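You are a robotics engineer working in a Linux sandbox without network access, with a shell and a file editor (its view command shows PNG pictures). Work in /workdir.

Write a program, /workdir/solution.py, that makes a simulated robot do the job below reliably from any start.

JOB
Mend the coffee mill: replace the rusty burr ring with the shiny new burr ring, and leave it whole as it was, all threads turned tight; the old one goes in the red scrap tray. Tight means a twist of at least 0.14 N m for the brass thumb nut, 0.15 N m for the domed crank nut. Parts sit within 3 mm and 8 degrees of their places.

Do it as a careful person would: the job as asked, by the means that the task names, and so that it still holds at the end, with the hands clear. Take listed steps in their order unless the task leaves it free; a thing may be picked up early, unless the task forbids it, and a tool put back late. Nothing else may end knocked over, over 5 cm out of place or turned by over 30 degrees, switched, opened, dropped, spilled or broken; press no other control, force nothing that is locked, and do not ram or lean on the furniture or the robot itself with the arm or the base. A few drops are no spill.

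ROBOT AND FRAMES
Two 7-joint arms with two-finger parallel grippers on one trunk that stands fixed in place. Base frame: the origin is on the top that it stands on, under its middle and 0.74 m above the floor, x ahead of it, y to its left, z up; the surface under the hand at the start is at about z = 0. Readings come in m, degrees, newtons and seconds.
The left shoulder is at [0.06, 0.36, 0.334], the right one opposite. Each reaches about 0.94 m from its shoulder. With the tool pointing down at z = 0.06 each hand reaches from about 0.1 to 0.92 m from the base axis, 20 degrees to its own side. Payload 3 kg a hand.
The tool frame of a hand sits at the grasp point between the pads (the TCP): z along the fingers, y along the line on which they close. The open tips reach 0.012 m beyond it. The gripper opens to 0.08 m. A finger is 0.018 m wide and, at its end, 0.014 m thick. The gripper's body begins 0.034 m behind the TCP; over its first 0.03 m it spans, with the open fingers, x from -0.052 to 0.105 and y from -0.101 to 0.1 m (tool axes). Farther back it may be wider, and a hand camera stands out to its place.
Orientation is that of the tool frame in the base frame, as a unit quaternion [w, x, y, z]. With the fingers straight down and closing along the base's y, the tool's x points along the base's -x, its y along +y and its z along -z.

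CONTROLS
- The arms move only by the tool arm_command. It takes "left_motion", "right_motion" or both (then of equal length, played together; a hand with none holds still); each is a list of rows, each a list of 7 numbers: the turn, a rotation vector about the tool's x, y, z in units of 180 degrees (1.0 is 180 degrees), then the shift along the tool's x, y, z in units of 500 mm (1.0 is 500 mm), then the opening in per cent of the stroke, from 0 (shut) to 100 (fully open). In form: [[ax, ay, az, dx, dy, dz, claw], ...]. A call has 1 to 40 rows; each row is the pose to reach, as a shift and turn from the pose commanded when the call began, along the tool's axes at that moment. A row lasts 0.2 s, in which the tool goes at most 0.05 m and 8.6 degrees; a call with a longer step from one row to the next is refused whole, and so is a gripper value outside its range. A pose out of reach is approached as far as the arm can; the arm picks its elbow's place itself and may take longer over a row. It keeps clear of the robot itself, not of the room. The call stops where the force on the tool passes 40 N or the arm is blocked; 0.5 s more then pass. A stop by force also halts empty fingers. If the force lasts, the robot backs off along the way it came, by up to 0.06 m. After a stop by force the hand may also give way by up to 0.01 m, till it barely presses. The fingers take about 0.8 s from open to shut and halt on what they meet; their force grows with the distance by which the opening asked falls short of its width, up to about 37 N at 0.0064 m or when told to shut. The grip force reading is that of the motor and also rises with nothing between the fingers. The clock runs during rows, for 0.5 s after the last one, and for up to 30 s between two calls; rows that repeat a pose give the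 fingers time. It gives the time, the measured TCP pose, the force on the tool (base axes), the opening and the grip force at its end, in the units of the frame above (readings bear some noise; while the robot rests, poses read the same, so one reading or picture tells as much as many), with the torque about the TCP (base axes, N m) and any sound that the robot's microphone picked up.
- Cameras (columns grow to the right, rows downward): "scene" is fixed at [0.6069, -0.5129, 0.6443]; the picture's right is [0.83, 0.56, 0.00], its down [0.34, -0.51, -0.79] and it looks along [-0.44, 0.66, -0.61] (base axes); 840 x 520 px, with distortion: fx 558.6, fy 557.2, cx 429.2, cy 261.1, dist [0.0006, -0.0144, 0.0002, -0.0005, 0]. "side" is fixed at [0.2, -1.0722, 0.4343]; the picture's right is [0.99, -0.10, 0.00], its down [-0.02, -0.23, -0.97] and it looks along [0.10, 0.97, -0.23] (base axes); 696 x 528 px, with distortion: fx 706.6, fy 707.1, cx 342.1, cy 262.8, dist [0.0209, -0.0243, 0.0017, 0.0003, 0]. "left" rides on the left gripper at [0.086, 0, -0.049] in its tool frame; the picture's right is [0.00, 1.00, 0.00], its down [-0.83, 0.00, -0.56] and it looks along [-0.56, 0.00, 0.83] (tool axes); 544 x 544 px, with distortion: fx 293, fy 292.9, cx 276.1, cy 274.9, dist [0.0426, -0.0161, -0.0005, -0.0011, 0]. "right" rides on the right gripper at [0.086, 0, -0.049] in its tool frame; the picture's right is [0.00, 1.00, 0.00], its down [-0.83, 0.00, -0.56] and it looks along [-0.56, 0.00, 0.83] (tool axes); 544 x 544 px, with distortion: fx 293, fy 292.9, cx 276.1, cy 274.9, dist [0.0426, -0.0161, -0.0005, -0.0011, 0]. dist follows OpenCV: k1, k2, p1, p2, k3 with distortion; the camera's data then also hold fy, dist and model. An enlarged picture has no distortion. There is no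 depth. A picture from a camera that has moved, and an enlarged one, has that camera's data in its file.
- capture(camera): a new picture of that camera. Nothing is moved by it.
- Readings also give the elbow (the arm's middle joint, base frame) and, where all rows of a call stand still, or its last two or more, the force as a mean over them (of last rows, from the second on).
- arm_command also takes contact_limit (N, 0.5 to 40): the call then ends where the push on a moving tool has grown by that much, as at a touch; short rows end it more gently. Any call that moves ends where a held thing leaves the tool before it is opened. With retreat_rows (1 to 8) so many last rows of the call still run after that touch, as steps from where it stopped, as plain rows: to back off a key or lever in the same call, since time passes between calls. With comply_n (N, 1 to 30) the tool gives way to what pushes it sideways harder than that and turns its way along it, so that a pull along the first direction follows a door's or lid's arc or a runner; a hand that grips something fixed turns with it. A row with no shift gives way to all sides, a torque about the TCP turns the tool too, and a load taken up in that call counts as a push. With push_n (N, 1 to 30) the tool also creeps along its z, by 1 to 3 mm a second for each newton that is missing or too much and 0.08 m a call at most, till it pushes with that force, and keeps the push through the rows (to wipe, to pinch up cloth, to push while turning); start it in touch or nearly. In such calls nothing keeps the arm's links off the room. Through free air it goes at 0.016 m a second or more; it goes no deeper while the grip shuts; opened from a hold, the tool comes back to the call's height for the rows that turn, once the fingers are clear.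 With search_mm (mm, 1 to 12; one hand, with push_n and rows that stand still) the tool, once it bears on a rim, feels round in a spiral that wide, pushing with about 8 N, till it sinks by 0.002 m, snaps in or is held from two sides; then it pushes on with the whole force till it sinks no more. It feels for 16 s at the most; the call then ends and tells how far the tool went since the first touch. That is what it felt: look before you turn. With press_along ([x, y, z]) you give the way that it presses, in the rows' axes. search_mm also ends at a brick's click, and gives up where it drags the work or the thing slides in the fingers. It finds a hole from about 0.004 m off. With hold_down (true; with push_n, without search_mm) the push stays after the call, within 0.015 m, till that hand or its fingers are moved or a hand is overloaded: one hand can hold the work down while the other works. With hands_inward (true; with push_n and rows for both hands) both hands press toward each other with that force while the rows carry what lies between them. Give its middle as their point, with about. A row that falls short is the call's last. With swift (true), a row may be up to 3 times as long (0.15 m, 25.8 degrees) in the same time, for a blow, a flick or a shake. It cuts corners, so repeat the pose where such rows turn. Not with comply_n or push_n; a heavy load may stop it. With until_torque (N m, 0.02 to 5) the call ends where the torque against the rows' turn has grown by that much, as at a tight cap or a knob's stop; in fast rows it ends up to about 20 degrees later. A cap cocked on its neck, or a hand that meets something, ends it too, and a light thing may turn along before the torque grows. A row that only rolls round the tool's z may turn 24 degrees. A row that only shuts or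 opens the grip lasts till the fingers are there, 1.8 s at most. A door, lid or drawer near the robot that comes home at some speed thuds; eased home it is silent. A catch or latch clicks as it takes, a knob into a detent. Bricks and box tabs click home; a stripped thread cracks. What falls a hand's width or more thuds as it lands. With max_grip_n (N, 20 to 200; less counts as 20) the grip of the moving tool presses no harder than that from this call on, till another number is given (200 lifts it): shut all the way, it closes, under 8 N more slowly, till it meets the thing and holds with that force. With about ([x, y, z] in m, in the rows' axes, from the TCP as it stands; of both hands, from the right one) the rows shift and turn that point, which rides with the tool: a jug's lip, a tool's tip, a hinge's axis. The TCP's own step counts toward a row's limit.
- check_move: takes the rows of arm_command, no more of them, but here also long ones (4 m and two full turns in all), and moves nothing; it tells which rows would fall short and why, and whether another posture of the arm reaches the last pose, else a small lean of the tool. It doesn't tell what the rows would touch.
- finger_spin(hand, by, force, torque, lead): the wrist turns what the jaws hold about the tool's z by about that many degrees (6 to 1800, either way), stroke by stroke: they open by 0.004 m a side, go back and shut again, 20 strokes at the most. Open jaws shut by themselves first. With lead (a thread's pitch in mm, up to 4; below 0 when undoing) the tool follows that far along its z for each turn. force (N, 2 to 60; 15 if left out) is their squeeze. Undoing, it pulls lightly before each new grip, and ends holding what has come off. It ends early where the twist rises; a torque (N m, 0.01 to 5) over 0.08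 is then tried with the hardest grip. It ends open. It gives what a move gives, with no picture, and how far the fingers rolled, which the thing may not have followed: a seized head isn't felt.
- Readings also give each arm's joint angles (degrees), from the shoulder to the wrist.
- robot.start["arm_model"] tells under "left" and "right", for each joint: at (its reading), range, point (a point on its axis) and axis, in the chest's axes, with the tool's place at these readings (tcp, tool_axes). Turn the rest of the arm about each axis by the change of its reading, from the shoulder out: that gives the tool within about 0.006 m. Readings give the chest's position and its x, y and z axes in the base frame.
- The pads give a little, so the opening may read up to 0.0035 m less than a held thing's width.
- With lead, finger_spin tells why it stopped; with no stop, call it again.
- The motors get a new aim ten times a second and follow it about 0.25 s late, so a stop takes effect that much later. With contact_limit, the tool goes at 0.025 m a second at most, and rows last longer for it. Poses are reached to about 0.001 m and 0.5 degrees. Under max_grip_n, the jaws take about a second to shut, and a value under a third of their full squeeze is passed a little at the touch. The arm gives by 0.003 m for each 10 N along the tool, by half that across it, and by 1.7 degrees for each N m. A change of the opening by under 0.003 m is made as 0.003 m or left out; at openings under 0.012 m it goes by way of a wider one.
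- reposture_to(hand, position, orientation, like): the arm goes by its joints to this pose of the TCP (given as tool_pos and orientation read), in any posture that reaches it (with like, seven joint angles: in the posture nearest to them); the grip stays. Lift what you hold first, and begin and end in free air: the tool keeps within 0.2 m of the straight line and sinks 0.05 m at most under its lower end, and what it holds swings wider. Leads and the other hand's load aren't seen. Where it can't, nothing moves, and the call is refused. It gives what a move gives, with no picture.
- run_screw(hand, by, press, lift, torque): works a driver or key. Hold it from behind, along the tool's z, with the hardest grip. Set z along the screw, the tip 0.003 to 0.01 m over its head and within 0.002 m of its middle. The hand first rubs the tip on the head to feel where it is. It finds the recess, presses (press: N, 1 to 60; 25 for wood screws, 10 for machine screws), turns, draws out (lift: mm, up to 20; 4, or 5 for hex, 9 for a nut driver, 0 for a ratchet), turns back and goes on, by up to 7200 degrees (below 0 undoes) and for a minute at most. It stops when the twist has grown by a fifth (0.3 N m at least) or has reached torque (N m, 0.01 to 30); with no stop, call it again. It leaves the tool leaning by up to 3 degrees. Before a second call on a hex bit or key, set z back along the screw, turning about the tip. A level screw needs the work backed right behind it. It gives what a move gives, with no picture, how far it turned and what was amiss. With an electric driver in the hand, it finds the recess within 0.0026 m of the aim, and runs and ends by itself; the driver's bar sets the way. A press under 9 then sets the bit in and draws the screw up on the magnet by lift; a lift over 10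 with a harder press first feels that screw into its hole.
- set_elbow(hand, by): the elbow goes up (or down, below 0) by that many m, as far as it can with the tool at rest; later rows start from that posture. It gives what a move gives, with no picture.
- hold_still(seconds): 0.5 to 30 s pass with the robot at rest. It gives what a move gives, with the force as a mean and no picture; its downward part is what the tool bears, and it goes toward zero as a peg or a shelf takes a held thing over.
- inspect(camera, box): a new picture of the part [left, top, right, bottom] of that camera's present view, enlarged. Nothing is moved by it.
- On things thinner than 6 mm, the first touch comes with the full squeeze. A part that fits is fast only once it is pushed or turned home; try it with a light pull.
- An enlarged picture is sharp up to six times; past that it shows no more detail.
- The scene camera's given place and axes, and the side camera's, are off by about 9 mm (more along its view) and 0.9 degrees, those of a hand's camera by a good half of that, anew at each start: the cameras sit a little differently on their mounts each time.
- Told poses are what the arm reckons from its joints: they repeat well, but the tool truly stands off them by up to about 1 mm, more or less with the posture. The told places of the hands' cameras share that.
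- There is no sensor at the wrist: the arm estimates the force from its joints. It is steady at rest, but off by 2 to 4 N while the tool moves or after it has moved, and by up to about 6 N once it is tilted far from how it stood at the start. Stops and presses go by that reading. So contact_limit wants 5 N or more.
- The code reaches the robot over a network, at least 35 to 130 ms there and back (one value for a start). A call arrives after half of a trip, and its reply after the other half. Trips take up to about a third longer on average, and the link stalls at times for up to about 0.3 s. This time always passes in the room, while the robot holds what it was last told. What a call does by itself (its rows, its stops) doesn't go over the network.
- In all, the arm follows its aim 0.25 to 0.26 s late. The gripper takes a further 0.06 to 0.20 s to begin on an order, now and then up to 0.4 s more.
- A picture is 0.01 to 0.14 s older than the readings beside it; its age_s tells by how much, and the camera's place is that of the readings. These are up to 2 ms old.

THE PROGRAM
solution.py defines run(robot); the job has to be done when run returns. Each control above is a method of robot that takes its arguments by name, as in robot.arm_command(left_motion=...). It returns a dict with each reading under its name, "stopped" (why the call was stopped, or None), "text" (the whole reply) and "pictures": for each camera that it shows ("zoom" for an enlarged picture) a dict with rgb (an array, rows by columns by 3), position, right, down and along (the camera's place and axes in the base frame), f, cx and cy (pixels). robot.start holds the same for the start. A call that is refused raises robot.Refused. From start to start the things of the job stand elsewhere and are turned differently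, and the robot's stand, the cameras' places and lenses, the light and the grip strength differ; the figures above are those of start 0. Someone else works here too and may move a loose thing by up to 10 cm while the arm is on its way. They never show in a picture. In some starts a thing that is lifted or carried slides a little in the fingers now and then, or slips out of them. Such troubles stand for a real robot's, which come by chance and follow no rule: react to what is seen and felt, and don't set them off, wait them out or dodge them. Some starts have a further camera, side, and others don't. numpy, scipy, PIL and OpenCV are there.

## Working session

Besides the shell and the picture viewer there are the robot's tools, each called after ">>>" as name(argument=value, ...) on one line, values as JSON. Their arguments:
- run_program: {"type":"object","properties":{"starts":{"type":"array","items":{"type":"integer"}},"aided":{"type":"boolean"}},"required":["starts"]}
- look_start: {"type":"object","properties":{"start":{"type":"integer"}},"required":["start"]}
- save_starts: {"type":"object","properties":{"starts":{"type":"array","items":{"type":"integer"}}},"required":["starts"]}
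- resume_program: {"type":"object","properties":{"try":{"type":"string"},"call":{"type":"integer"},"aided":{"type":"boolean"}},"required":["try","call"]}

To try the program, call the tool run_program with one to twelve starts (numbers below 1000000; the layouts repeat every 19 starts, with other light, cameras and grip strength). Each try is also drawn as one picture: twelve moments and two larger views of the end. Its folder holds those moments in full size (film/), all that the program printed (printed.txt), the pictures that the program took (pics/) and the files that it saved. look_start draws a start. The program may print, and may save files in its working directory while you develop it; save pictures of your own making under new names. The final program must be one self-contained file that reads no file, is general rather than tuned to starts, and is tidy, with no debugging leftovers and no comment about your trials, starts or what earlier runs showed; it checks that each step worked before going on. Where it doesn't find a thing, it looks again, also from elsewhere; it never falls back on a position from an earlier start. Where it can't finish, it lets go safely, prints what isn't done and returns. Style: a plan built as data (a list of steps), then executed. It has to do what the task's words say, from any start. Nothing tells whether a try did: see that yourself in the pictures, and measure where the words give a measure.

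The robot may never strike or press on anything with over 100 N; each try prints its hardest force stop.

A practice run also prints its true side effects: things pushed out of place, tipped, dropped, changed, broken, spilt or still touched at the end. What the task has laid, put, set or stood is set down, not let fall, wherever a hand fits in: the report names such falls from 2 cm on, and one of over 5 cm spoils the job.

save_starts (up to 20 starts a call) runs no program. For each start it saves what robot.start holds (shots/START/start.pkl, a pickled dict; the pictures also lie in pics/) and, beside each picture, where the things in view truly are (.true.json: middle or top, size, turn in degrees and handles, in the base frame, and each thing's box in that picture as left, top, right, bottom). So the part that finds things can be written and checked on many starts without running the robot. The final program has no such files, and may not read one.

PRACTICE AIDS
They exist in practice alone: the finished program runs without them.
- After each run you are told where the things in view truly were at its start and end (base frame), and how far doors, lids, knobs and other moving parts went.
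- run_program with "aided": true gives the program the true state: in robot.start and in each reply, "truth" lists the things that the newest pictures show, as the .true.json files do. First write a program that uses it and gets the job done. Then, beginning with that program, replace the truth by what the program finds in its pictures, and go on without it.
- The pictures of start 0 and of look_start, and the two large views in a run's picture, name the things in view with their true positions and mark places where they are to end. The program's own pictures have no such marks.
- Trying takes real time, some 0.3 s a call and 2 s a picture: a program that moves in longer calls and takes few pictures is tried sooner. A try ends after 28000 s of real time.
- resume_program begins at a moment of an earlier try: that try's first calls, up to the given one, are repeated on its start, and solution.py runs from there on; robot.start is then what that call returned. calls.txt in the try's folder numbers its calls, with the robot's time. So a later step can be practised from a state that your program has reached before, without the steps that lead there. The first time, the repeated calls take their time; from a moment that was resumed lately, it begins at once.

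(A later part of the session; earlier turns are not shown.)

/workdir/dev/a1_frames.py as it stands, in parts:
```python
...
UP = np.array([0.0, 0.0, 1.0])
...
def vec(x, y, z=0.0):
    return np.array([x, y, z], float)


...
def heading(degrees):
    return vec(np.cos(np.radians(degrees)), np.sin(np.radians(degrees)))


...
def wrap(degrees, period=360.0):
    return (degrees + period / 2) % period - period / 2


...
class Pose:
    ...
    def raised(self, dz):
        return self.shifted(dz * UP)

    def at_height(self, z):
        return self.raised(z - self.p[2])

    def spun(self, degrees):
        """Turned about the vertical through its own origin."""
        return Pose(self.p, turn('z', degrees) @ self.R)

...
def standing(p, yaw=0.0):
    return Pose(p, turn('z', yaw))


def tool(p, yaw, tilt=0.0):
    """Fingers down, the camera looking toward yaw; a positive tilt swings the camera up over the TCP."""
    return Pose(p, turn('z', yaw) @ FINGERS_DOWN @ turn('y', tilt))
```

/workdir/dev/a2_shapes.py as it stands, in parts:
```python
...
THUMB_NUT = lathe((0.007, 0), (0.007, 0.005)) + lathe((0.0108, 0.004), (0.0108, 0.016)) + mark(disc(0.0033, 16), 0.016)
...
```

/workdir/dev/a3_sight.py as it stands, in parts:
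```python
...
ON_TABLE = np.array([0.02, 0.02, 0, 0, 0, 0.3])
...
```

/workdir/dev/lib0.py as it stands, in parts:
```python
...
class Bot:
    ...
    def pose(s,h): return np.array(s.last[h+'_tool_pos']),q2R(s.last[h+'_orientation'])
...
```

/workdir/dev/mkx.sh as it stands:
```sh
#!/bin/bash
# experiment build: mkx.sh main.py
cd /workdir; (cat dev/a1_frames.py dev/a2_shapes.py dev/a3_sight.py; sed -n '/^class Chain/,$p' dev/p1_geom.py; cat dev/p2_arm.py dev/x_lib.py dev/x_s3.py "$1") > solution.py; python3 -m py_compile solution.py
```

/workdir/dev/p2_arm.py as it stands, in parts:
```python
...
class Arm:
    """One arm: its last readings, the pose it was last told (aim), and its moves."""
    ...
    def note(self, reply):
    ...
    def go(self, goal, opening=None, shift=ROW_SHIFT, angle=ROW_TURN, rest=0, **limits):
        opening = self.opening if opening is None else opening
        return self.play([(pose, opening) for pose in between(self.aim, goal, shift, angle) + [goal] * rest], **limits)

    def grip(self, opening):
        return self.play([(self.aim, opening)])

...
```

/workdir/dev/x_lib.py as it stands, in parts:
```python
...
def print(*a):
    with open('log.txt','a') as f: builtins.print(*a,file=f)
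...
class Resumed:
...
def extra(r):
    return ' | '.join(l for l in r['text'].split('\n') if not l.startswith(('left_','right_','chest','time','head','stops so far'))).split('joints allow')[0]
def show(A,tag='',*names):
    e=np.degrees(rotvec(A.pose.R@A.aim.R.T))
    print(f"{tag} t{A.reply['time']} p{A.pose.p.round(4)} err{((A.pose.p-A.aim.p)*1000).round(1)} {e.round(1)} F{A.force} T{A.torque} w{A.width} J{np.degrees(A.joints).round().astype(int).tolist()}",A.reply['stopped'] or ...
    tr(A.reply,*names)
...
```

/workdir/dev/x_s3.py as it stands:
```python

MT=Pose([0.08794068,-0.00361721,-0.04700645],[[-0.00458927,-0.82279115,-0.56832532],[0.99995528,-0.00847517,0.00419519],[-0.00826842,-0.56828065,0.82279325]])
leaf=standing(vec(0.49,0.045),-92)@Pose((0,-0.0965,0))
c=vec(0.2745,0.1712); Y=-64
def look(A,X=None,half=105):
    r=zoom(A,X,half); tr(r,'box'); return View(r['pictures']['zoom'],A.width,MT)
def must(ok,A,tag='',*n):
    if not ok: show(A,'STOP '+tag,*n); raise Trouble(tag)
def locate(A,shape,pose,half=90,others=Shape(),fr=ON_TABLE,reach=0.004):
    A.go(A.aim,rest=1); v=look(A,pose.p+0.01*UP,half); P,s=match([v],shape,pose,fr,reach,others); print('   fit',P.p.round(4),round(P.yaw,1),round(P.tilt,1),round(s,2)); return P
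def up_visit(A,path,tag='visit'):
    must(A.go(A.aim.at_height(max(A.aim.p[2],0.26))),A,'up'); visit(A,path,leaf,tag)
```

```bash
cd /workdir; cat runs/019_start3/log.txt | cut -c1-200; ls runs/019_start3/pics/*.png; cat dev/mont.py
```

```text
visit slack20 clear56 q[ 61. -18.  -0. 149.  -0.  48. -25.] t382.8 p[ 0.2621 -0.0008  0.26  ] err[0.1 0.2 0. ] [-0.  -0.2  0. ] F[ 0.5 -1.8 -0.9] T[0.13 0.08 0.  ] w0.0498 J[62, -18, -1, 149, 0, 48, -
   reaches True
   T coffee mill box [0.274, 0.171, 0.087] -64.0 0 [0.0, 0.174]
   fit [ 2.621e-01 -1.000e-04  0.000e+00] 10.4 0.0 0.39
grip t390.0 p[ 0.262  -0.0003  0.0163] err[-0.1 -0.2  0.3] [-0.  -0.2  0. ] F[ 0.2 -1.6 -0.5] T[ 0.12 -0.09  0.08] w0.044 J[60, 22, 0, 151, -2, 7, -24]  right 
   T shiny new burr ring [0.262, -0.001, 0.011] 11.0 0 [0.0, 0.022]
   T coffee mill box [0.274, 0.171, 0.087] -64.0 0 [0.0, 0.174]
set t394.7 p[ 0.2802 -0.0398  0.0168] err[0.2 0.2 0.3] [-0.  -0.2  0. ] F[ 0.3 -2.2  2.1] T[0.11 0.   0.02] w0.0539 J[55, 21, 0, 155, -3, 4, -28]  right 
   T shiny new burr ring [0.28, -0.04, 0.011] 11.0 0 [0.0, 0.022]
visit slack43 clear7 q[ 40.   4.   4. 129.  22.  87.  23.] t398.8 p[ 0.2852 -0.0385  0.2395] err[-0.7  0.4 -0.5] [-0.2 -0.  -0.2] F[ 2.3 -2.2  1.1] T[-0.01 -0.15 -0.37] w0.0539 J[45, 4, -2, 129, 22, 8
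   reaches True
   T coffee mill box [0.274, 0.171, 0.087] -64.0 0 [0.0, 0.174]
   fit [ 0.2805 -0.0405  0.    ] 10.5 0.0 0.68
down t404.3 p[ 0.2865 -0.0392  0.0241] err[0.  0.2 0.1] [ 0.  -0.   0.1] F[ 2.8 -3.8  1.6] T[ 0.06  0.07 -0.23] w0.0498 J[40, 31, 5, 128, 24, 62, 15]  right 
   T shiny new burr ring [0.28, -0.04, 0.011] 11.0 0 [0.0, 0.022]
grip t405.4 p[ 0.2863 -0.0396  0.0238] err[-0.2 -0.2 -0.2] [ 0.  -0.   0.1] F[ 3.4 -3.2  2. ] T[-0.01  0.13 -0.25] w0.0358 J[40, 31, 5, 129, 24, 62, 15]  right 
   T shiny new burr ring [0.28, -0.041, 0.011] 11.0 0 [0.0, 0.022]
   T coffee mill box [0.274, 0.171, 0.087] -64.0 0 [0.0, 0.174]
visit slack41 clear85 q[ 66.   5.  -4. 133.  74.  36.  66.] t409.4 p[0.277  0.1656 0.2398] err[-0.1 -0.2 -0.2] [-0.2  0.2 -0.1] F[-1.1 -2.2  2.4] T[-0.27 -0.28 -0.19] w0.0358 J[62, 5, 0, 133, 74, 36, 
   reaches True
above t410.2 p[0.2778 0.1664 0.2056] err[0.7 0.6 0.6] [-0.   0.1 -0. ] F[ 0.4 -2.8  0.7] T[-0.07 -0.14 -0.22] w0.0358 J[67, 10, -4, 132, 80, 36, 60]  right 
   T coffee mill box [0.274, 0.171, 0.087] -64.0 0 [0.0, 0.174]
   T shiny new burr ring [0.275, 0.172, 0.193] -64.0 0 [0.182, 0.204]
   T coffee mill box [0.274, 0.171, 0.087] -64.0 0 [0.0, 0.174]
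on spindle t412.1 p[0.2771 0.1658 0.1499] err[-0.  -0.  -0.1] [-0.1  0.1 -0.1] F[ 0.1 -3.   2.8] T[-0.14 -0.07  0.03] w0.0358 J[66, 17, -3, 130, 88, 35, 51]  right 
   T coffee mill box [0.274, 0.171, 0.087] -64.0 0 [0.0, 0.174]
   T shiny new burr ring [0.274, 0.171, 0.137] -64.0 0 [0.126, 0.148]
   T coffee mill box [0.274, 0.171, 0.087] -64.0 0 [0.0, 0.174]
near t413.9 p[0.2767 0.1664 0.1219] err[-0.4  0.6 -0.1] [-0.1  0.2  0. ] F[-0.5 -2.1  1.2] T[-0.07 -0.09 -0.03] w0.0358 J[65, 21, -2, 129, 91, 35, 46]  right 
   T coffee mill box [0.274, 0.171, 0.087] -64.0 0 [0.0, 0.174]
   T shiny new burr ring [0.274, 0.172, 0.109] -64.0 0 [0.098, 0.12]
   T coffee mill box [0.274, 0.171, 0.087] -64.0 0 [0.0, 0.174]
z0.116 t416.1 p[0.2769 0.1664 0.1168] err[-0.2  0.6  0.8] [-0.1  0.2  0. ] F[-0.2 -2.1  0.7] T[-0.05 -0.33 -0.09] w0.0358 J[65, 22, -2, 128, 92, 35, 46]  right 
   T coffee mill box [0.274, 0.171, 0.087] -64.0 0 [0.0, 0.174]
   T shiny new burr ring [0.274, 0.172, 0.104] -64.0 0 [0.093, 0.115]
z0.112 t418.1 p[0.2769 0.166  0.1121] err[-0.2  0.2  0.1] [-0.1  0.2  0. ] F[-0.7 -1.5  1.4] T[-0.19 -0.23  0.04] w0.0358 J[65, 22, -2, 128, 92, 35, 45]  right 
   T coffee mill box [0.274, 0.171, 0.087] -64.0 0 [0.0, 0.174]
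   T shiny new burr ring [0.274, 0.171, 0.099] -64.0 0 [0.088, 0.11]
z0.109 t419.9 p[0.2768 0.1663 0.1098] err[-0.3  0.5  0.8] [-0.1  0.2  0. ] F[-0.1 -2.9  1.3] T[-0.12 -0.17 -0.01] w0.0358 J[65, 22, -2, 128, 93, 35, 44]  right 
   T coffee mill box [0.274, 0.171, 0.087] -64.0 0 [0.0, 0.174]
   T shiny new burr ring [0.274, 0.172, 0.097] -64.0 0 [0.086, 0.108]
z0.107 t421.4 p[0.2767 0.1666 0.1077] err[-0.4  0.8  0.7] [-0.1  0.2  0. ] F[-0.1 -3.4  2.2] T[-0.17 -0.21 -0.08] w0.0358 J[65, 23, -2, 128, 93, 35, 44]  right 
   T coffee mill box [0.274, 0.171, 0.087] -64.0 0 [0.0, 0.174]
   T shiny new burr ring [0.274, 0.172, 0.095] -64.0 0 [0.084, 0.106]
z0.106 t422.8 p[0.2772 0.1661 0.1064] err[0.1 0.3 0.4] [-0.3  0.2  0.1] F[-1.8 -3.8  2.7] T[-0.32 -0.14 -0.04] w0.0358 J[65, 23, -2, 128, 93, 35, 44]  right 
   T coffee mill box [0.274, 0.171, 0.087] -64.0 0 [0.0, 0.174]
   T shiny new burr ring [0.274, 0.172, 0.094] -64.0 0 [0.082, 0.105]
z0.105 t424.1 p[0.2771 0.1661 0.1061] err[-0.   0.3  1.1] [-0.1  0.2  0. ] F[-0.7 -3.   3.4] T[-0.3  -0.2  -0.07] w0.0358 J[65, 23, -2, 128, 93, 35, 44]  right 
   T coffee mill box [0.274, 0.171, 0.087] -64.0 0 [0.0, 0.174]
   T shiny new burr ring [0.274, 0.172, 0.093] -64.0 0 [0.082, 0.104]
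open t425.1 p[0.2771 0.1662 0.106 ] err[-0.   0.4  1. ] [-0.1  0.2  0. ] F[-0.5 -2.9  4.4] T[-0.28 -0.2  -0.07] w0.0498 J[65, 23, -2, 128, 93, 35, 44]  right 
   T coffee mill box [0.274, 0.171, 0.087] -64.0 0 [0.0, 0.174]
   T shiny new burr ring [0.274, 0.172, 0.093] -64.0 0 [0.082, 0.104]
   T coffee mill box [0.274, 0.171, 0.087] -64.0 0 [0.0, 0.174]
away t427.2 p[0.2768 0.1655 0.24  ] err[-0.3 -0.3  0. ] [-0.1  0.2  0. ] F[ 0.4 -2.5  1.9] T[-0.11 -0.1  -0.42] w0.0498 J[65, 5, -2, 133, 74, 36, 66]  right 
   T coffee mill box [0.274, 0.171, 0.087] -64.0 0 [0.0, 0.174]
   T shiny new burr ring [0.274, 0.172, 0.093] -64.0 0 [0.082, 0.104]
   T coffee mill box [0.274, 0.171, 0.087] -64.0 0 [0.0, 0.174]
visit slack16 clear84 q[  5. -22.  -1. 153.  -0.  49. -35.] t431.2 p[ 0.4502 -0.3308  0.2603] err[ 0.2 -0.8  0.3] [0.1 0.1 0.1] F[ 0.5  0.6 -0.6] T[-0.18  0.09 -0.13] w0.0498 J[6, -22, -2, 153, -1, 49
   reaches True
   T copper hopper [0.45, -0.33, 0.028] -140.0 0 [0.0, 0.056]
   T coffee mill box [0.274, 0.171, 0.087] -64.0 0 [0.0, 0.174]
   fit [ 0.4499 -0.3309  0.    ] -140.4 0.0 0.5
runs/019_start3/pics/175_zoom.png
runs/019_start3/pics/182_zoom.png
runs/019_start3/pics/186_zoom.png
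runs/019_start3/pics/197_zoom.png
runs/019_start3/pics/200_zoom.png
runs/019_start3/pics/206_zoom.png
runs/019_start3/pics/208_zoom.png
runs/019_start3/pics/210_zoom.png
runs/019_start3/pics/218_zoom.png
runs/019_start3/pics/220_zoom.png
runs/019_start3/pics/227_right.png
runs/019_start3/pics/229_zoom.png
import sys
from PIL import Image
out=sys.argv[1]; cols=int(sys.argv[2]); fs=sys.argv[3:]
ims=[Image.open(f).convert('RGB') for f in fs]
w=max(i.width for i in ims); h=max(i.height for i in ims)
m=Image.new('RGB',(w*cols,h*((len(ims)+cols-1)//cols)))
for k,i in enumerate(ims): m.paste(i,((k%cols)*w,(k//cols)*h))
m.save(out)
```

```bash
cd /workdir; tail -3 runs/019_start3/calls.txt; cat > /tmp/x2.py <<'E'
def roll(A,deg,opening,dz=0,ang=23.9,rest=1,**k):
    g=A.aim.spun(deg).raised(dz); return A.go(g,opening,angle=ang,rest=rest,**k)
def main(robot):
    robot=Resumed(robot); A=Arm(robot,'right')
    h=vec(0.4499,-0.3309)
    must(A.go(tool(h+0.1*UP,39.6)),A); must(A.go(tool(h+0.055*UP,39.6),shift=0.01,rest=1),A); A.grip(0); show(A,'grip','hopper'); look(A,None,200)
    up_visit(A,[tool(c+z*UP,161) for z in (0.26,0.2,0.145)]); show(A,'above','hopper'); look(A,None,250)
    must(A.go(tool(c+0.172*UP,161),shift=0.01,rest=1),A); show(A,'near','hopper'); look(A,None,250)
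    for z in (0.163,0.158,0.15,0.146,0.145,0.144):
        must(A.go(tool(c+z*UP,161),shift=0.0015,rest=2),A); show(A,f'z{z}','hopper','box')
    A.grip(0.08); show(A,'open','hopper','box'); A.go(A.aim.at_height(0.26)); look(A,c+0.1*UP,130)
    n=vec(0.31,-0.19); S=c+0.068*heading(161)
    up_visit(A,[tool(n+z*UP,60) for z in (0.26,0.12,0.02)]); A.grip(0.04)
    must(A.go(tool(n+0.06*UP,60)),A); P=locate(A,THUMB_NUT,standing(n),60,fr=ON_TABLE*[1,1,1,1,1,0])
    must(A.go(tool(P.p+0.019*UP,60),shift=0.01,rest=1),A); A.grip(0.018); show(A,'grip','thumb'); look(A,None,70)
    up_visit(A,[tool(S+z*UP,161) for z in (0.26,0.2,0.115)])
    must(A.go(tool(S+0.135*UP,161),shift=0.02,rest=1),A); show(A,'over','thumb','box'); look(A,None,70)
    for z in (0.128,0.126,0.124,0.122,0.121,0.120,0.119):
        must(A.go(tool(S+z*UP,161),shift=0.001,rest=2),A); show(A,f'z{z}','thumb')
        if A.force[2]>8: break
    look(A,None,70)
E
dev/mkx.sh /tmp/x2.py
```

```text
185 433.7 s capture
186 434.7 s arm_command
187 434.7 s inspect
```

>>> resume_program(try="019_start3", call=187, aided=true)

```text
start 3: the program ran to its end; ended at 489 s after 42 calls; force stops 0; side effects: cm nut0 is still touched; picture: runs/020_start3/film.png
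truly, at the start (base frame, m): coffee mill box middle [0.275, 0.17, 0.087], turned -64.0 degrees; grounds drawer middle [0.26, 0.163, 0.031], turned -64.0 degrees; shiny new burr ring middle [0.262, -0.001, 0.011], turned 11.0 degrees; copper hopper middle [0.275, 0.17, 0.118], turned -19.0 degrees; mill crank middle [0.292, 0.134, 0.166], turned -64.0 degrees; brass thumb nut middle [0.339, 0.148, 0.103], turned -64.0 degrees; brass thumb nut middle [0.211, 0.192, 0.103], turned -64.0 degrees; domed crank nut middle [0.275, 0.17, 0.171], turned -64.0 degrees; rusty burr ring middle [0.275, 0.17, 0.093], turned -64.0 degrees; scrap top [0.176, -0.197, 0.004], turned -63.0 degrees; leaflet middle [0.49, 0.045, 0.133], turned -92.0 degrees
truly, at the end (base frame, m): coffee mill box middle [0.274, 0.171, 0.087], turned -64.0 degrees; grounds drawer middle [0.26, 0.164, 0.031], turned -64.0 degrees; shiny new burr ring middle [0.274, 0.172, 0.093], turned -64.0 degrees; copper hopper middle [0.274, 0.171, 0.118], turned -19.0 degrees; mill crank middle [0.195, -0.03, 0.019], turned -51.0 degrees; brass thumb nut middle [0.21, 0.193, 0.109], turned -36.0 degrees; brass thumb nut middle [0.171, 0.139, 0.008], turned -29.0 degrees; domed crank nut middle [0.321, -0.08, 0.01], turned 17.0 degrees; rusty burr ring middle [0.176, -0.197, 0.015], turned 27.0 degrees; scrap top [0.176, -0.197, 0.004], turned -63.0 degrees; leaflet middle [0.497, 0.057, 0.133], turned -90.0 degrees; red scrap tray middle [0.176, -0.197, 0.011], turned -63.0 degrees
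```

```bash
cd /workdir; grep -v "0.171, 0.139\|T coffee mill box .0.274, 0.171" runs/020_start3/log.txt | cut -c1-150; cd runs/020_start3/pics; ls *.png; python3 /workdir/dev/mont.py /tmp/m.png 4 *.png; tail -2 ../calls.txt
```

```text
grip t439.1 p[ 0.4498 -0.3305  0.0549] err[-0.1  0.4 -0.1] [-0.  -0.3  0. ] F[ 1.9 -0.2 -0.2] T[0.11 0.09 0.01] w0.0638 J[6, 13, -1, 157, 1, 10, -36] 
   T copper hopper [0.45, -0.331, 0.028] -140.0 0 [0.0, 0.056]
visit slack51 clear126 q[ 65.   9.   3. 119.  -1.  53. -93.] t443.4 p[0.2734 0.1715 0.2594] err[-1.1  0.3 -0.6] [0.  0.2 0.4] F[ 0.5 -0.3 -1.3] T[ 0.0
   reaches True
above t443.4 p[0.2734 0.1715 0.2594] err[-1.1  0.3 -0.6] [0.  0.2 0.4] F[ 0.5 -0.3 -1.3] T[ 0.06  0.01 -0.06] w0.0638 J[62, 9, 6, 119, -1, 53, -92]  
   T copper hopper [0.274, 0.171, 0.232] -19.0 0 [0.204, 0.261]
near t446.1 p[0.2744 0.1714 0.172 ] err[-0.1  0.2  0. ] [0.  0.2 0.1] F[ 0.6 -2.1 -0.8] T[ 0.18 -0.04 -0.18] w0.0638 J[61, 17, 7, 122, -3, 41, -91]  r
   T copper hopper [0.275, 0.171, 0.145] -19.0 0 [0.116, 0.174]
z0.163 t448.4 p[0.2741 0.1708 0.1629] err[-0.4 -0.4 -0.1] [0.  0.2 0.1] F[ 2.3 -1.6 -1.1] T[ 0.12  0.29 -0.06] w0.0638 J[61, 18, 7, 122, -3, 40, -91] 
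   T copper hopper [0.275, 0.171, 0.136] -19.0 0 [0.107, 0.164]
z0.158 t450.1 p[0.2739 0.1713 0.1585] err[-0.6  0.1  0.5] [0.  0.2 0.2] F[ 2.2 -0.6 -0.5] T[0.13 0.24 0.06] w0.0638 J[61, 18, 7, 122, -3, 40, -91]  ri
   T copper hopper [0.275, 0.171, 0.132] -19.0 0 [0.103, 0.16]
z0.15 t452.3 p[0.2739 0.1713 0.1504] err[-0.6  0.1  0.4] [0.  0.2 0.1] F[ 0.4 -1.1 -0.9] T[-0.01  0.06  0.03] w0.0638 J[61, 19, 7, 122, -3, 39, -91]  
   T copper hopper [0.274, 0.171, 0.123] -19.0 1 [0.095, 0.152]
z0.146 t453.9 p[0.2739 0.1711 0.1458] err[-0.6 -0.1 -0.2] [0.  0.2 0.2] F[-2.4 -1.  -0.9] T[ 0.03 -0.03  0.02] w0.0638 J[61, 20, 7, 122, -3, 38, -91] 
   T copper hopper [0.274, 0.171, 0.119] -19.0 1 [0.09, 0.147]
z0.145 t455.0 p[0.2739 0.1712 0.1453] err[-0.6  0.   0.3] [0.  0.1 0.1] F[-0.1 -0.8 -0.5] T[0.03 0.   0.  ] w0.0638 J[61, 20, 7, 123, -4, 38, -91]  ri
   T copper hopper [0.275, 0.171, 0.118] -19.0 0 [0.09, 0.147]
z0.144 t456.2 p[0.2739 0.1713 0.1451] err[-0.6  0.1  1.1] [0.1 0.1 0.1] F[ 0.1 -1.3  0.9] T[ 0.06 -0.01 -0.01] w0.0638 J[61, 20, 7, 123, -4, 38, -91] 
   T copper hopper [0.275, 0.171, 0.118] -19.0 0 [0.09, 0.147]
open t457.3 p[0.274  0.1713 0.1442] err[-0.5  0.1  0.2] [0.1 0.1 0.1] F[ 0.3 -0.9  1.6] T[ 0.06  0.02 -0.02] w0.0798 J[61, 20, 7, 123, -4, 38, -91]  r
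   T copper hopper [0.275, 0.171, 0.118] -19.0 0 [0.09, 0.146]
visit slack6 clear40 q[-15. -59.  50. 164.  45.  70. -61.] t462.2 p[ 0.3101 -0.1899  0.2604] err[0.1 0.1 0.4] [ 0.2 -0.   0. ] F[-0.3  0.9  1.6] T[-0.
   reaches True
   fit [ 0.3109 -0.1894  0.    ] 0.0 0.0 0.72
grip t469.5 p[ 0.3106 -0.1892  0.0191] err[-0.3  0.2  0.1] [ 0.1 -0.1  0. ] F[ 1.7 -1.5  1.6] T[0.21 0.11 0.02] w0.0209 J[-81, -26, 136, 159, 88, 18, 
   T brass thumb nut [0.31, -0.19, 0.008] -137.0 0 [0.0, 0.016]
visit slack52 clear65 q[ 72.   9.   3. 119.  -0.  53. -86.] t475.1 p[0.2094 0.1938 0.2601] err[-0.8  0.5  0.1] [ 0.1 -0.1  0.1] F[ 0.9 -3.7 -0.4] T[ 0
   reaches True
over t477.3 p[0.2101 0.1934 0.1352] err[-0.1  0.1  0.2] [ 0.2 -0.  -0. ] F[-0.7 -2.7  1.2] T[ 0.25 -0.2  -0.05] w0.0209 J[69, 21, 6, 123, -3, 37, -84]
   T brass thumb nut [0.211, 0.193, 0.124] -36.0 0 [0.116, 0.132]
z0.128 t479.9 p[0.2104 0.1937 0.1284] err[0.2 0.4 0.4] [ 0.1 -0.  -0. ] F[-0.4 -2.5  1.5] T[ 0.29 -0.05  0.04] w0.0209 J[69, 22, 6, 123, -4, 36, -84] 
   T brass thumb nut [0.211, 0.193, 0.117] -36.0 0 [0.109, 0.125]
z0.126 t481.5 p[0.2102 0.1935 0.1262] err[-0.   0.2  0.2] [ 0.1 -0.  -0. ] F[ 0.5 -2.5  0.5] T[0.27 0.08 0.  ] w0.0209 J[69, 22, 6, 123, -4, 36, -84] 
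   T brass thumb nut [0.211, 0.193, 0.115] -36.0 0 [0.107, 0.123]
z0.124 t483.0 p[0.2099 0.1936 0.1257] err[-0.3  0.3  1.7] [ 0.1 -0.  -0. ] F[-0.7 -3.2  3.4] T[ 0.25  0.06 -0.01] w0.0209 J[69, 22, 6, 122, -4, 36, -8
   T brass thumb nut [0.211, 0.193, 0.114] -36.0 0 [0.106, 0.122]
z0.122 t484.6 p[0.2092 0.1933 0.1226] err[-1.  -0.   0.6] [ 0.  0. -0.] F[-0.6 -1.9  0.2] T[0.15 0.12 0.  ] w0.0209 J[69, 22, 6, 123, -4, 35, -84]  ri
   T brass thumb nut [0.21, 0.193, 0.111] -36.0 0 [0.103, 0.119]
z0.121 t485.9 p[0.2092 0.1933 0.1216] err[-1.  -0.   0.6] [ 0.1  0.1 -0. ] F[-2.  -1.4  0.1] T[0.   0.14 0.01] w0.0209 J[69, 22, 6, 123, -4, 35, -84] 
   T brass thumb nut [0.21, 0.193, 0.11] -36.0 1 [0.102, 0.118]
z0.12 t487.3 p[0.209  0.1932 0.1203] err[-1.2 -0.1  0.3] [ 0.1  0.1 -0. ] F[-2.5 -0.2  0.3] T[-0.05  0.24  0.04] w0.0209 J[69, 22, 6, 123, -4, 35, -84
   T brass thumb nut [0.21, 0.193, 0.109] -36.0 0 [0.101, 0.117]
z0.119 t488.7 p[0.209  0.1932 0.1203] err[-1.2 -0.1  1.3] [ 0.2  0.1 -0. ] F[-2.4 -1.4  2.8] T[-0.03  0.22  0.02] w0.0209 J[69, 22, 6, 123, -4, 35, -8
   T brass thumb nut [0.21, 0.193, 0.109] -36.0 0 [0.101, 0.117]
230_zoom.png
234_zoom.png
238_zoom.png
241_zoom.png
250_zoom.png
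257_zoom.png
260_zoom.png
266_zoom.png
274_zoom.png
228 488.7 s arm_command
229 488.7 s inspect
```

View /tmp/m.png

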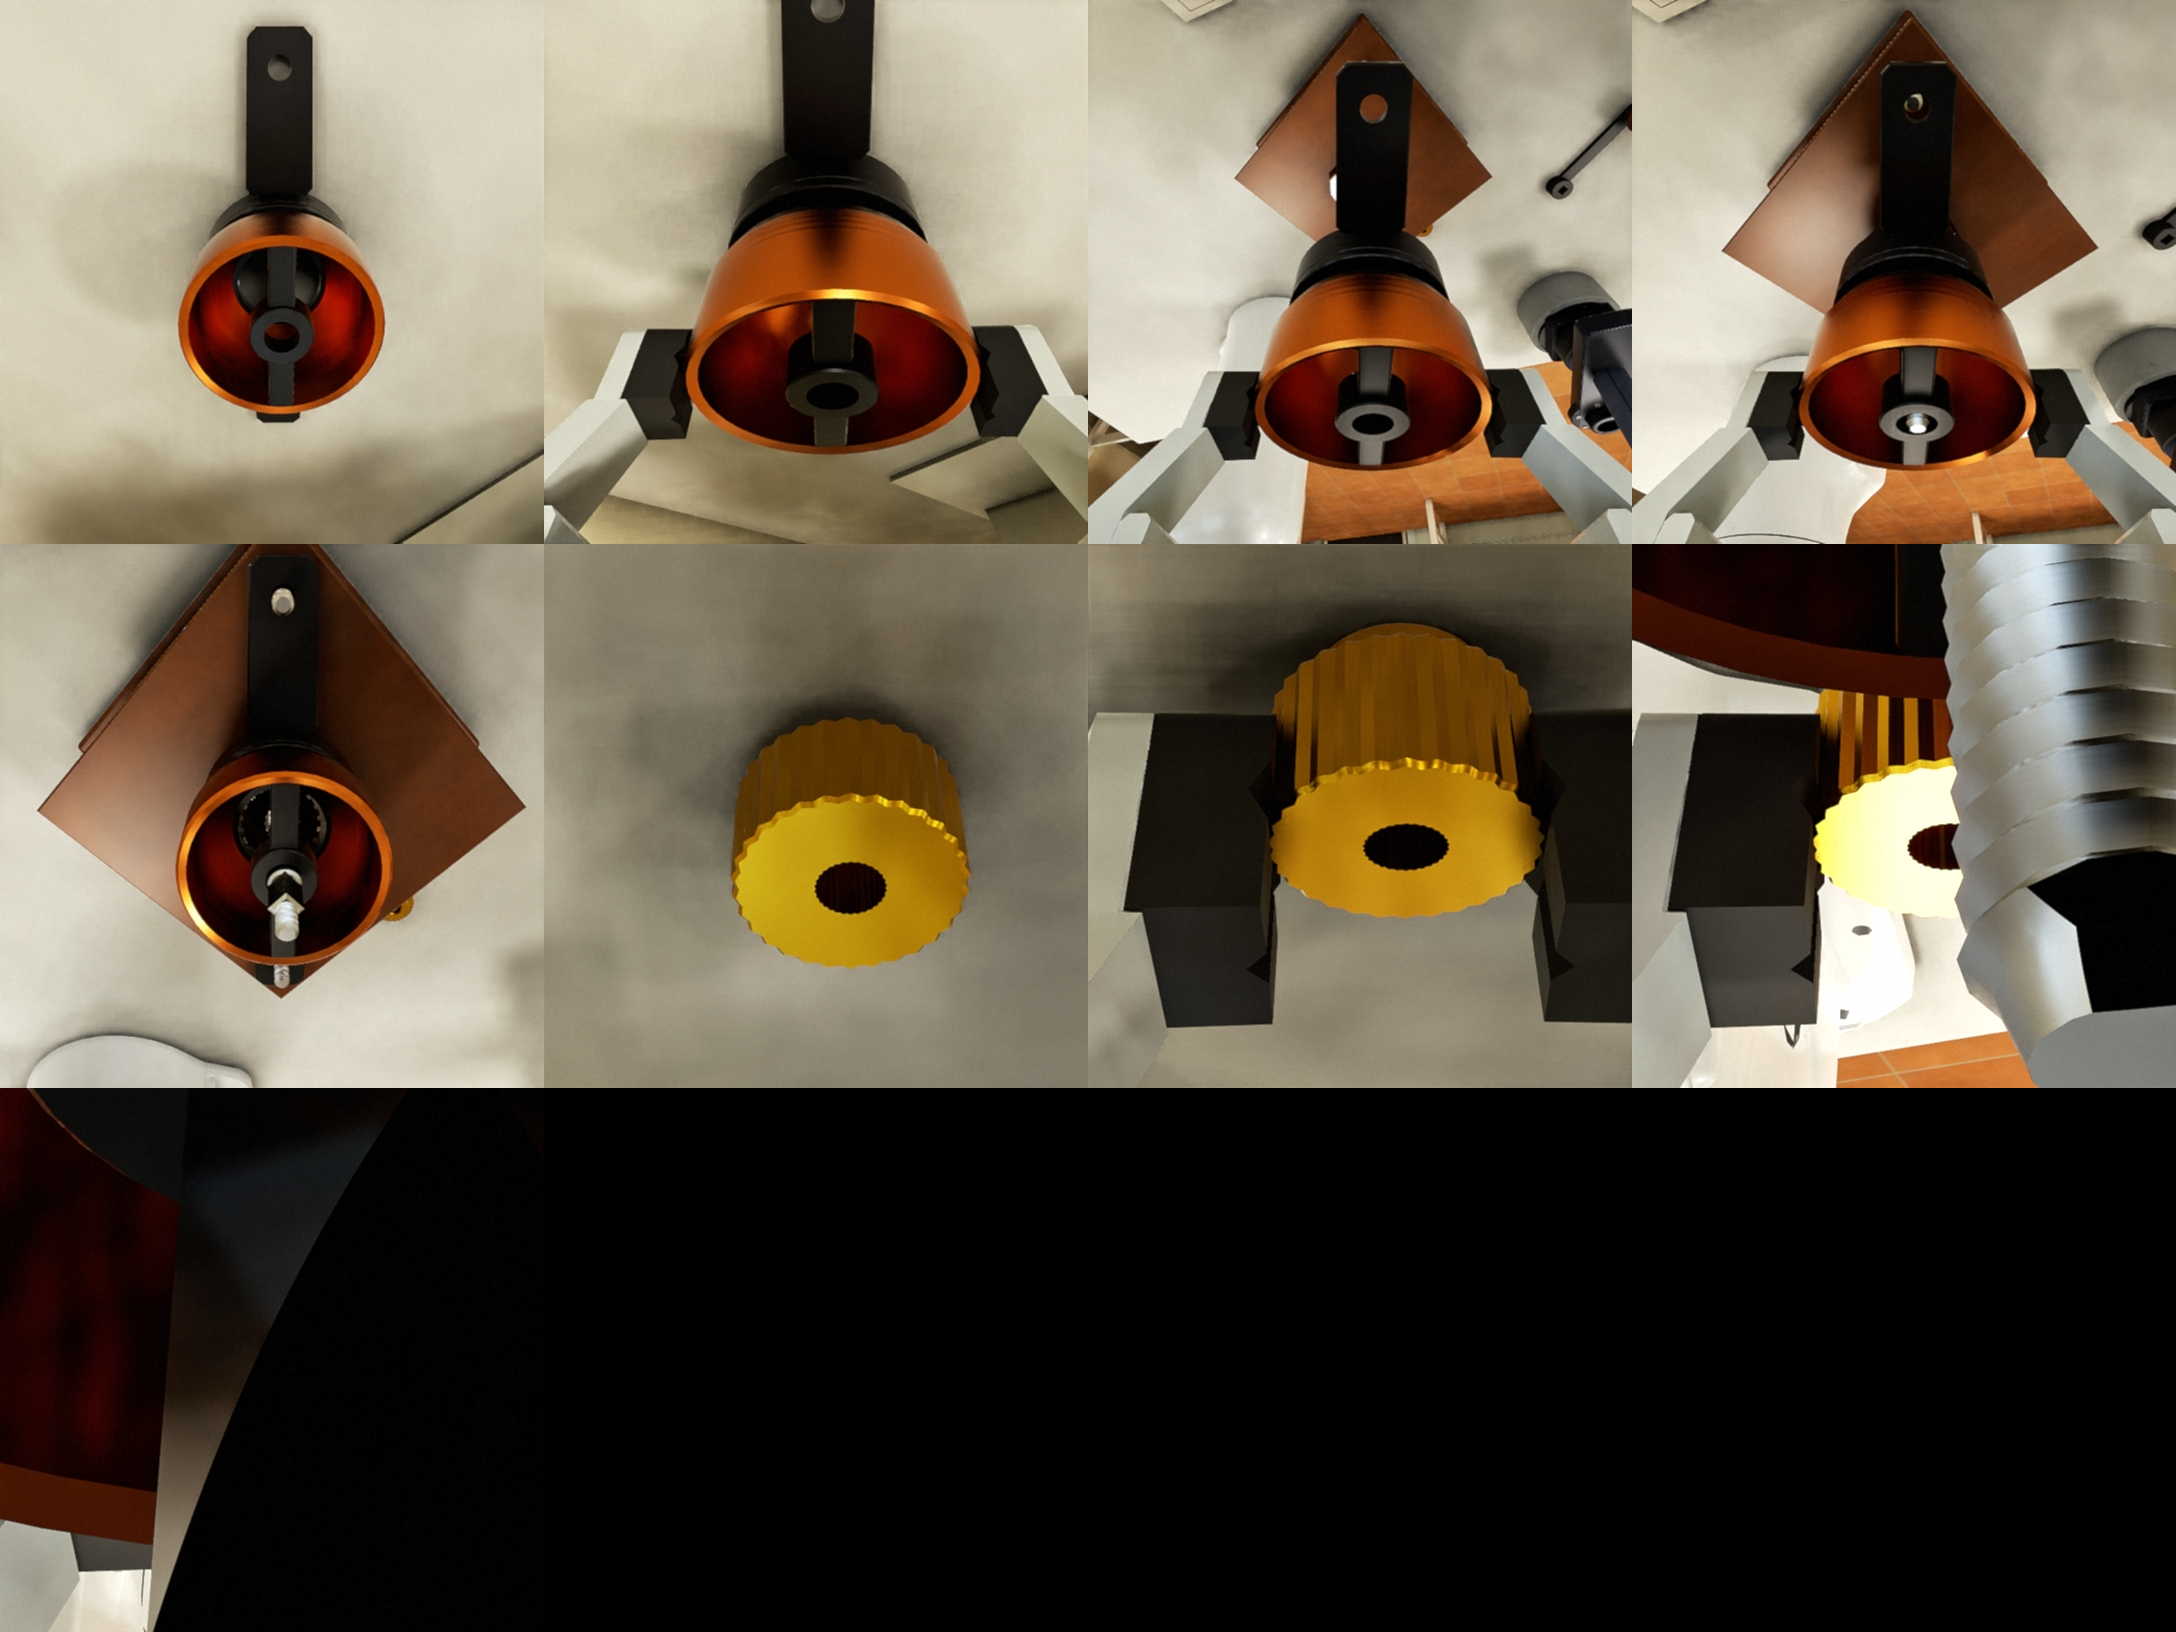

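```bash
cd /workdir; cat > /tmp/x3.py <<'E'
def nut(A):
    return [(x['centre'][2],x['yaw']) for x in A.reply.get('truth',[]) if 'thumb' in x['name'] and x['centre'][2]>0.05]
def main(robot):
    robot=Resumed(robot); A=Arm(robot,'right'); S=c+0.068*heading(161); A.opening=0.018
    z=0.1192; A.aim=tool(S+0.119*UP,161); first=True
    for i in range(30):
        z1=max(z-0.001*(48 if first else 95)/360,0.114)
        if not first: A.grip(0.018)
        T0=A.torque[2]
        must(A.go(tool(S+z1*UP,161-47.5),0.018,angle=23.9,rest=1),A); T1=A.torque[2]; F=A.force.copy(); n1=nut(A); e=wrap(A.pose.yaw-A.aim.yaw); zz=A.pose.p[2]
        A.grip(0.03); T2=A.torque[2]
        print(i,f'z{z1:.4f} {zz:.4f} T {T0:.2f} {T1:.2f} {T2:.2f} d {T1-T2:.2f} F{F} {A.force} lag{e:.1f}',n1,nut(A),extra(A.reply)[:60],A.reply['time'])
        if abs(T1-T2)>0.15: break
        must(A.go(tool(S+z1*UP,161+47.5),0.03,angle=23.9),A); z=z1; first=False
E
dev/mkx.sh /tmp/x3.py
```

```text
(no output)
```

>>> resume_program(try="020_start3", call=229, aided=true)

```text
start 3: the program ran to its end; ended at 643 s after 113 calls; force stops 0; side effects: cm nut0 is still touched; cm hopper is still touched; picture: runs/021_start3/film.png
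truly, at the start (base frame, m): coffee mill box middle [0.275, 0.17, 0.087], turned -64.0 degrees; grounds drawer middle [0.26, 0.163, 0.031], turned -64.0 degrees; shiny new burr ring middle [0.262, -0.001, 0.011], turned 11.0 degrees; copper hopper middle [0.275, 0.17, 0.118], turned -19.0 degrees; mill crank middle [0.292, 0.134, 0.166], turned -64.0 degrees; brass thumb nut middle [0.339, 0.148, 0.103], turned -64.0 degrees; brass thumb nut middle [0.211, 0.192, 0.103], turned -64.0 degrees; domed crank nut middle [0.275, 0.17, 0.171], turned -64.0 degrees; rusty burr ring middle [0.275, 0.17, 0.093], turned -64.0 degrees; scrap top [0.176, -0.197, 0.004], turned -63.0 degrees; leaflet middle [0.49, 0.045, 0.133], turned -92.0 degrees
truly, at the end (base frame, m): coffee mill box middle [0.263, 0.171, 0.087], turned -78.0 degrees; grounds drawer middle [0.248, 0.169, 0.031], turned -78.0 degrees; copper hopper middle [0.264, 0.172, 0.118], turned -33.0 degrees; mill crank middle [0.195, -0.03, 0.019], turned -51.0 degrees; brass thumb nut middle [0.206, 0.208, 0.103], turned -81.0 degrees; brass thumb nut middle [0.171, 0.139, 0.008], turned -29.0 degrees; domed crank nut middle [0.321, -0.08, 0.01], turned 17.0 degrees; rusty burr ring middle [0.176, -0.197, 0.015], turned 27.0 degrees; scrap top [0.176, -0.197, 0.004], turned -63.0 degrees; leaflet middle [0.497, 0.057, 0.133], turned -90.0 degrees; red scrap tray middle [0.176, -0.197, 0.011], turned -63.0 degrees
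EXC
```

```bash
cd /workdir; cat runs/021_start3/log.txt | cut -c1-200; tail -3 runs/021_start3/calls.txt
```

```text
0 z0.1191 0.1200 T 0.04 0.02 0.08 d -0.06 F[-1.3 -1.6  3.5] [ 1.9 -1.2  0.9] lag-0.2 [(0.109, -83.0)] [(0.109, -83.0)] right  491.3
1 z0.1188 0.1186 T -0.05 -0.15 -0.17 d 0.02 F[-0.1 -4.4  0.1] [ 0.6 -0.6 -0.4] lag-0.5 [(0.109, -178.0)] [(0.109, -178.0)] right  497.2
2 z0.1185 0.1190 T -0.10 -0.08 -0.10 d 0.02 F[-1.  -4.7  1.1] [ 0.7 -0.9  0.4] lag-0.5 [(0.108, 86.0)] [(0.108, 86.0)] right  502.5
3 z0.1183 0.1183 T -0.05 -0.08 -0.11 d 0.03 F[-0.4 -4.   0.7] [ 1.1  0.3 -0.1] lag-0.5 [(0.108, -9.0)] [(0.108, -10.0)] right  507.9
4 z0.1180 0.1181 T -0.06 -0.10 -0.08 d -0.02 F[-3.8 -5.9  1.3] [-1.8 -2.1  0.6] lag-0.2 [(0.108, -106.0)] [(0.108, -106.0)] right  513.3
5 z0.1177 0.1172 T 0.11 -0.06 -0.02 d -0.04 F[-0.4 -4.9  2.7] [ 0.8 -1.4  2.8] lag-0.2 [(0.108, 159.0)] [(0.108, 158.0)] right  518.8
6 z0.1175 0.1173 T -0.06 -0.11 -0.02 d -0.09 F[-0.3 -4.4  3.7] [ 0.2 -2.4  1.6] lag-0.4 [(0.107, 66.0)] [(0.107, 66.0)] right  523.9
7 z0.1172 0.1171 T -0.11 -0.12 -0.19 d 0.07 F[ 0.5 -6.6  0.2] [ 1.7 -2.8 -0.3] lag-0.4 [(0.107, -29.0)] [(0.107, -29.0)] right  529.1
8 z0.1170 0.1164 T -0.12 -0.08 -0.09 d 0.01 F[-0.9 -5.7 -0.3] [ 0.4 -1.6 -1. ] lag-0.5 [(0.107, -125.0)] [(0.107, -125.0)] right  534.9
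9 z0.1167 0.1168 T -0.06 -0.12 -0.11 d -0.01 F[ 0.6 -8.6  2.6] [ 1.8 -1.9  0.4] lag0.1 [(0.106, 140.0)] [(0.107, 140.0)] right  540.3
10 z0.1164 0.1165 T -0.08 0.06 0.11 d -0.05 F[ 0.  -6.1  2.3] [ 1.5 -1.8  1. ] lag-0.5 [(0.106, 44.0)] [(0.106, 44.0)] right  545.6
11 z0.1162 0.1160 T -0.09 -0.05 -0.03 d -0.02 F[-0.4 -3.2  1.6] [0.7 1.1 0.8] lag-0.2 [(0.106, -51.0)] [(0.106, -52.0)] right  551.5
12 z0.1159 0.1156 T -0.10 0.00 -0.01 d 0.01 F[-0.4 -7.6  3. ] [ 0.8 -2.3  1.7] lag-0.7 [(0.106, -144.0)] [(0.106, -145.0)] right  557.1
13 z0.1156 0.1152 T -0.06 0.02 0.00 d 0.02 F[-1.7 -6.   1.5] [-0.3 -2.   0.9] lag-0.4 [(0.105, 120.0)] [(0.105, 120.0)] right  562.9
14 z0.1154 0.1152 T 0.13 -0.07 -0.08 d 0.01 F[-1.5 -6.9  4.8] [ 0.4 -0.4  2.3] lag-0.2 [(0.105, 24.0)] [(0.105, 24.0)] right  568.1
15 z0.1151 0.1148 T -0.09 -0.10 -0.11 d 0.01 F[-1.9 -4.9  1.2] [-1.2 -0.1 -0.2] lag-0.3 [(0.105, -72.0)] [(0.105, -72.0)] right  573.6
16 z0.1148 0.1143 T -0.19 -0.08 -0.08 d 0.00 F[-0.5 -9.   1.8] [ 0.6 -2.4  0.1] lag-0.2 [(0.105, -169.0)] [(0.105, -169.0)] right  579.0
17 z0.1146 0.1137 T -0.08 -0.11 -0.11 d 0.00 F[-1.9 -9.9  3.7] [-0.1 -2.7  1.8] lag-0.4 [(0.104, 96.0)] [(0.104, 96.0)] right  585.1
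18 z0.1143 0.1136 T -0.08 0.01 0.10 d -0.09 F[-1.6 -4.1  1.7] [-0.1  0.7  0.3] lag-0.2 [(0.104, 1.0)] [(0.104, 0.0)] right  590.8
19 z0.1141 0.1135 T -0.05 0.03 0.02 d 0.01 F[-0.5 -9.4  3.4] [ 0.9 -2.6  1.7] lag-0.4 [(0.104, -95.0)] [(0.104, -95.0)] right  596.6
20 z0.1140 0.1130 T -0.10 -0.13 -0.10 d -0.03 F[-1.4 -7.9  1.8] [ 1.3 -0.9  0.4] lag-0.2 [(0.104, 169.0)] [(0.104, 168.0)] right  601.9
21 z0.1140 0.1129 T 0.02 -0.04 -0.08 d 0.04 F[-3.6 -6.8  2.9] [ 1.1 -2.2  1.6] lag-0.5 [(0.103, 72.0)] [(0.103, 72.0)] right  607.4
22 z0.1140 0.1130 T -0.11 -0.11 -0.08 d -0.03 F[-1.1 -8.3  1.6] [ 1.  -1.7  0.7] lag-0.2 [(0.103, -23.0)] [(0.103, -23.0)] right  612.6
23 z0.1140 0.1128 T -0.10 -0.01 -0.05 d 0.04 F[-1.5 -6.   0.1] [ 2.1 -2.7  0.1] lag-0.1 [(0.103, -62.0)] [(0.103, -62.0)] right  617.9
24 z0.1140 0.1128 T -0.05 -0.20 -0.18 d -0.02 F[-1.6 -3.7  1. ] [ 2.2 -0.3  0.6] lag-0.2 [(0.103, -63.0)] [(0.103, -63.0)] right  623.3
25 z0.1140 0.1132 T 0.00 -0.10 -0.17 d 0.07 F[-1.5 -5.1  0.5] [ 2.2 -0.8  0. ] lag-0.4 [(0.103, -65.0)] [(0.103, -65.0)] right  628.4
26 z0.1140 0.1125 T -0.23 -0.01 -0.10 d 0.09 F[-3.8 -5.1  0.7] [-0.4 -1.6  0.7] lag-0.1 [(0.103, -67.0)] [(0.103, -67.0)] right  633.9
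27 z0.1140 0.1125 T -0.04 0.15 0.02 d 0.13 F[-2.5 -4.4  1.9] [-0.6 -1.2  0.8] lag0.2 [(0.103, -70.0)] [(0.103, -70.0)] right  639.0
STOP  t643.2 p[0.2118 0.1927 0.1133] err[0. 0. 0.] [0. 0. 0.] F[ 1.7 -0.2  1.8] T[-0.05 -0.15 -0.02] w0.0185 J[71, 24, 4, 122, -4, 35, -37] stopped in row 5 (right hand): the held thing left the tool;
Traceback (most recent call last):
  File "solution.py", line 516, in run
    try: main(robot)
         ~~~~^^^^^^^
  File "solution.py", line 580, in main
    must(A.go(tool(S+z1*UP,161-47.5),0.018,angle=23.9,rest=1),A); T1=A.torque[2]; F=A.force.copy(); n1=nut(A); e=wrap(A.pose.yaw-A.aim.yaw); zz=A.pose.p[2]
    ~~~~^^^^^^^^^^^^^^^^^^^^^^^^^^^^^^^^^^^^^^^^^^^^^^^^^^^^^^^^
  File "solution.py", line 566, in must
    if not ok: show(A,'STOP '+tag,*n); raise Trouble(tag)
                                       ^^^^^^^^^^^^^^^^^^
<run_path>.Trouble

340 640.3 s arm_command
341 641.3 s arm_command
342 643.2 s arm_command
```

```bash
cd /workdir; cat > /tmp/x4.py <<'E'
def st(A):
    return [(x['name'][:6],x['centre'],x['yaw']) for x in A.reply.get('truth',[]) if ('thumb' in x['name'] or 'box' in x['name']) and x['centre'][2]>0.05]
def main(robot):
    robot=Resumed(robot); A=Arm(robot,'right'); S=c+0.068*heading(161); A.opening=0.03
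    A.aim=tool(S+0.114*UP,208.5)
    robot.capture(camera='scene')
    A.grip(0); show(A,'grip'); print(st(A))
    for d in [10,10,5,5,3,3]+[2]*14:
        ok=A.go(A.aim.spun(-d),0)
        print(f'aim {A.aim.yaw:.1f} is {A.pose.yaw:.1f} F{A.force} T{A.torque} w{A.width} g{A.reply["right_gripper_force"]}',st(A),extra(A.reply)[6:150])
        if not ok: break
    for i in range(3):
        A.note(robot.hold_still(seconds=1)); print(f'is {A.pose.yaw:.1f} F{A.force} T{A.torque}',st(A))
    A.grip(0.03); show(A,'open'); print(st(A))
E
dev/mkx.sh /tmp/x4.py; sed -n '318,322p' runs/021_start3/calls.txt
```

```text
318 611.2 s arm_command
319 612.6 s arm_command
320 614.0 s arm_command
321 614.9 s arm_command
322 616.5 s arm_command
```

>>> resume_program(try="021_start3", call=320, aided=true)

```text
start 3: the program ran to its end; ended at 637 s after 26 calls; force stops 0; side effects: none; picture: runs/022_start3/film.png
truly, at the start (base frame, m): coffee mill box middle [0.275, 0.17, 0.087], turned -64.0 degrees; grounds drawer middle [0.26, 0.163, 0.031], turned -64.0 degrees; shiny new burr ring middle [0.262, -0.001, 0.011], turned 11.0 degrees; copper hopper middle [0.275, 0.17, 0.118], turned -19.0 degrees; mill crank middle [0.292, 0.134, 0.166], turned -64.0 degrees; brass thumb nut middle [0.339, 0.148, 0.103], turned -64.0 degrees; brass thumb nut middle [0.211, 0.192, 0.103], turned -64.0 degrees; domed crank nut middle [0.275, 0.17, 0.171], turned -64.0 degrees; rusty burr ring middle [0.275, 0.17, 0.093], turned -64.0 degrees; scrap top [0.176, -0.197, 0.004], turned -63.0 degrees; leaflet middle [0.49, 0.045, 0.133], turned -92.0 degrees
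truly, at the end (base frame, m): coffee mill box middle [0.273, 0.171, 0.087], turned -64.0 degrees; grounds drawer middle [0.259, 0.164, 0.031], turned -64.0 degrees; shiny new burr ring middle [0.273, 0.172, 0.093], turned -64.0 degrees; copper hopper middle [0.273, 0.171, 0.118], turned -20.0 degrees; mill crank middle [0.195, -0.03, 0.019], turned -51.0 degrees; brass thumb nut middle [0.209, 0.194, 0.103], turned -68.0 degrees; brass thumb nut middle [0.171, 0.139, 0.008], turned -29.0 degrees; domed crank nut middle [0.321, -0.08, 0.01], turned 17.0 degrees; rusty burr ring middle [0.176, -0.197, 0.015], turned 27.0 degrees; scrap top [0.176, -0.197, 0.004], turned -63.0 degrees; leaflet middle [0.497, 0.057, 0.133], turned -90.0 degrees; red scrap tray middle [0.176, -0.197, 0.011], turned -63.0 degrees
```

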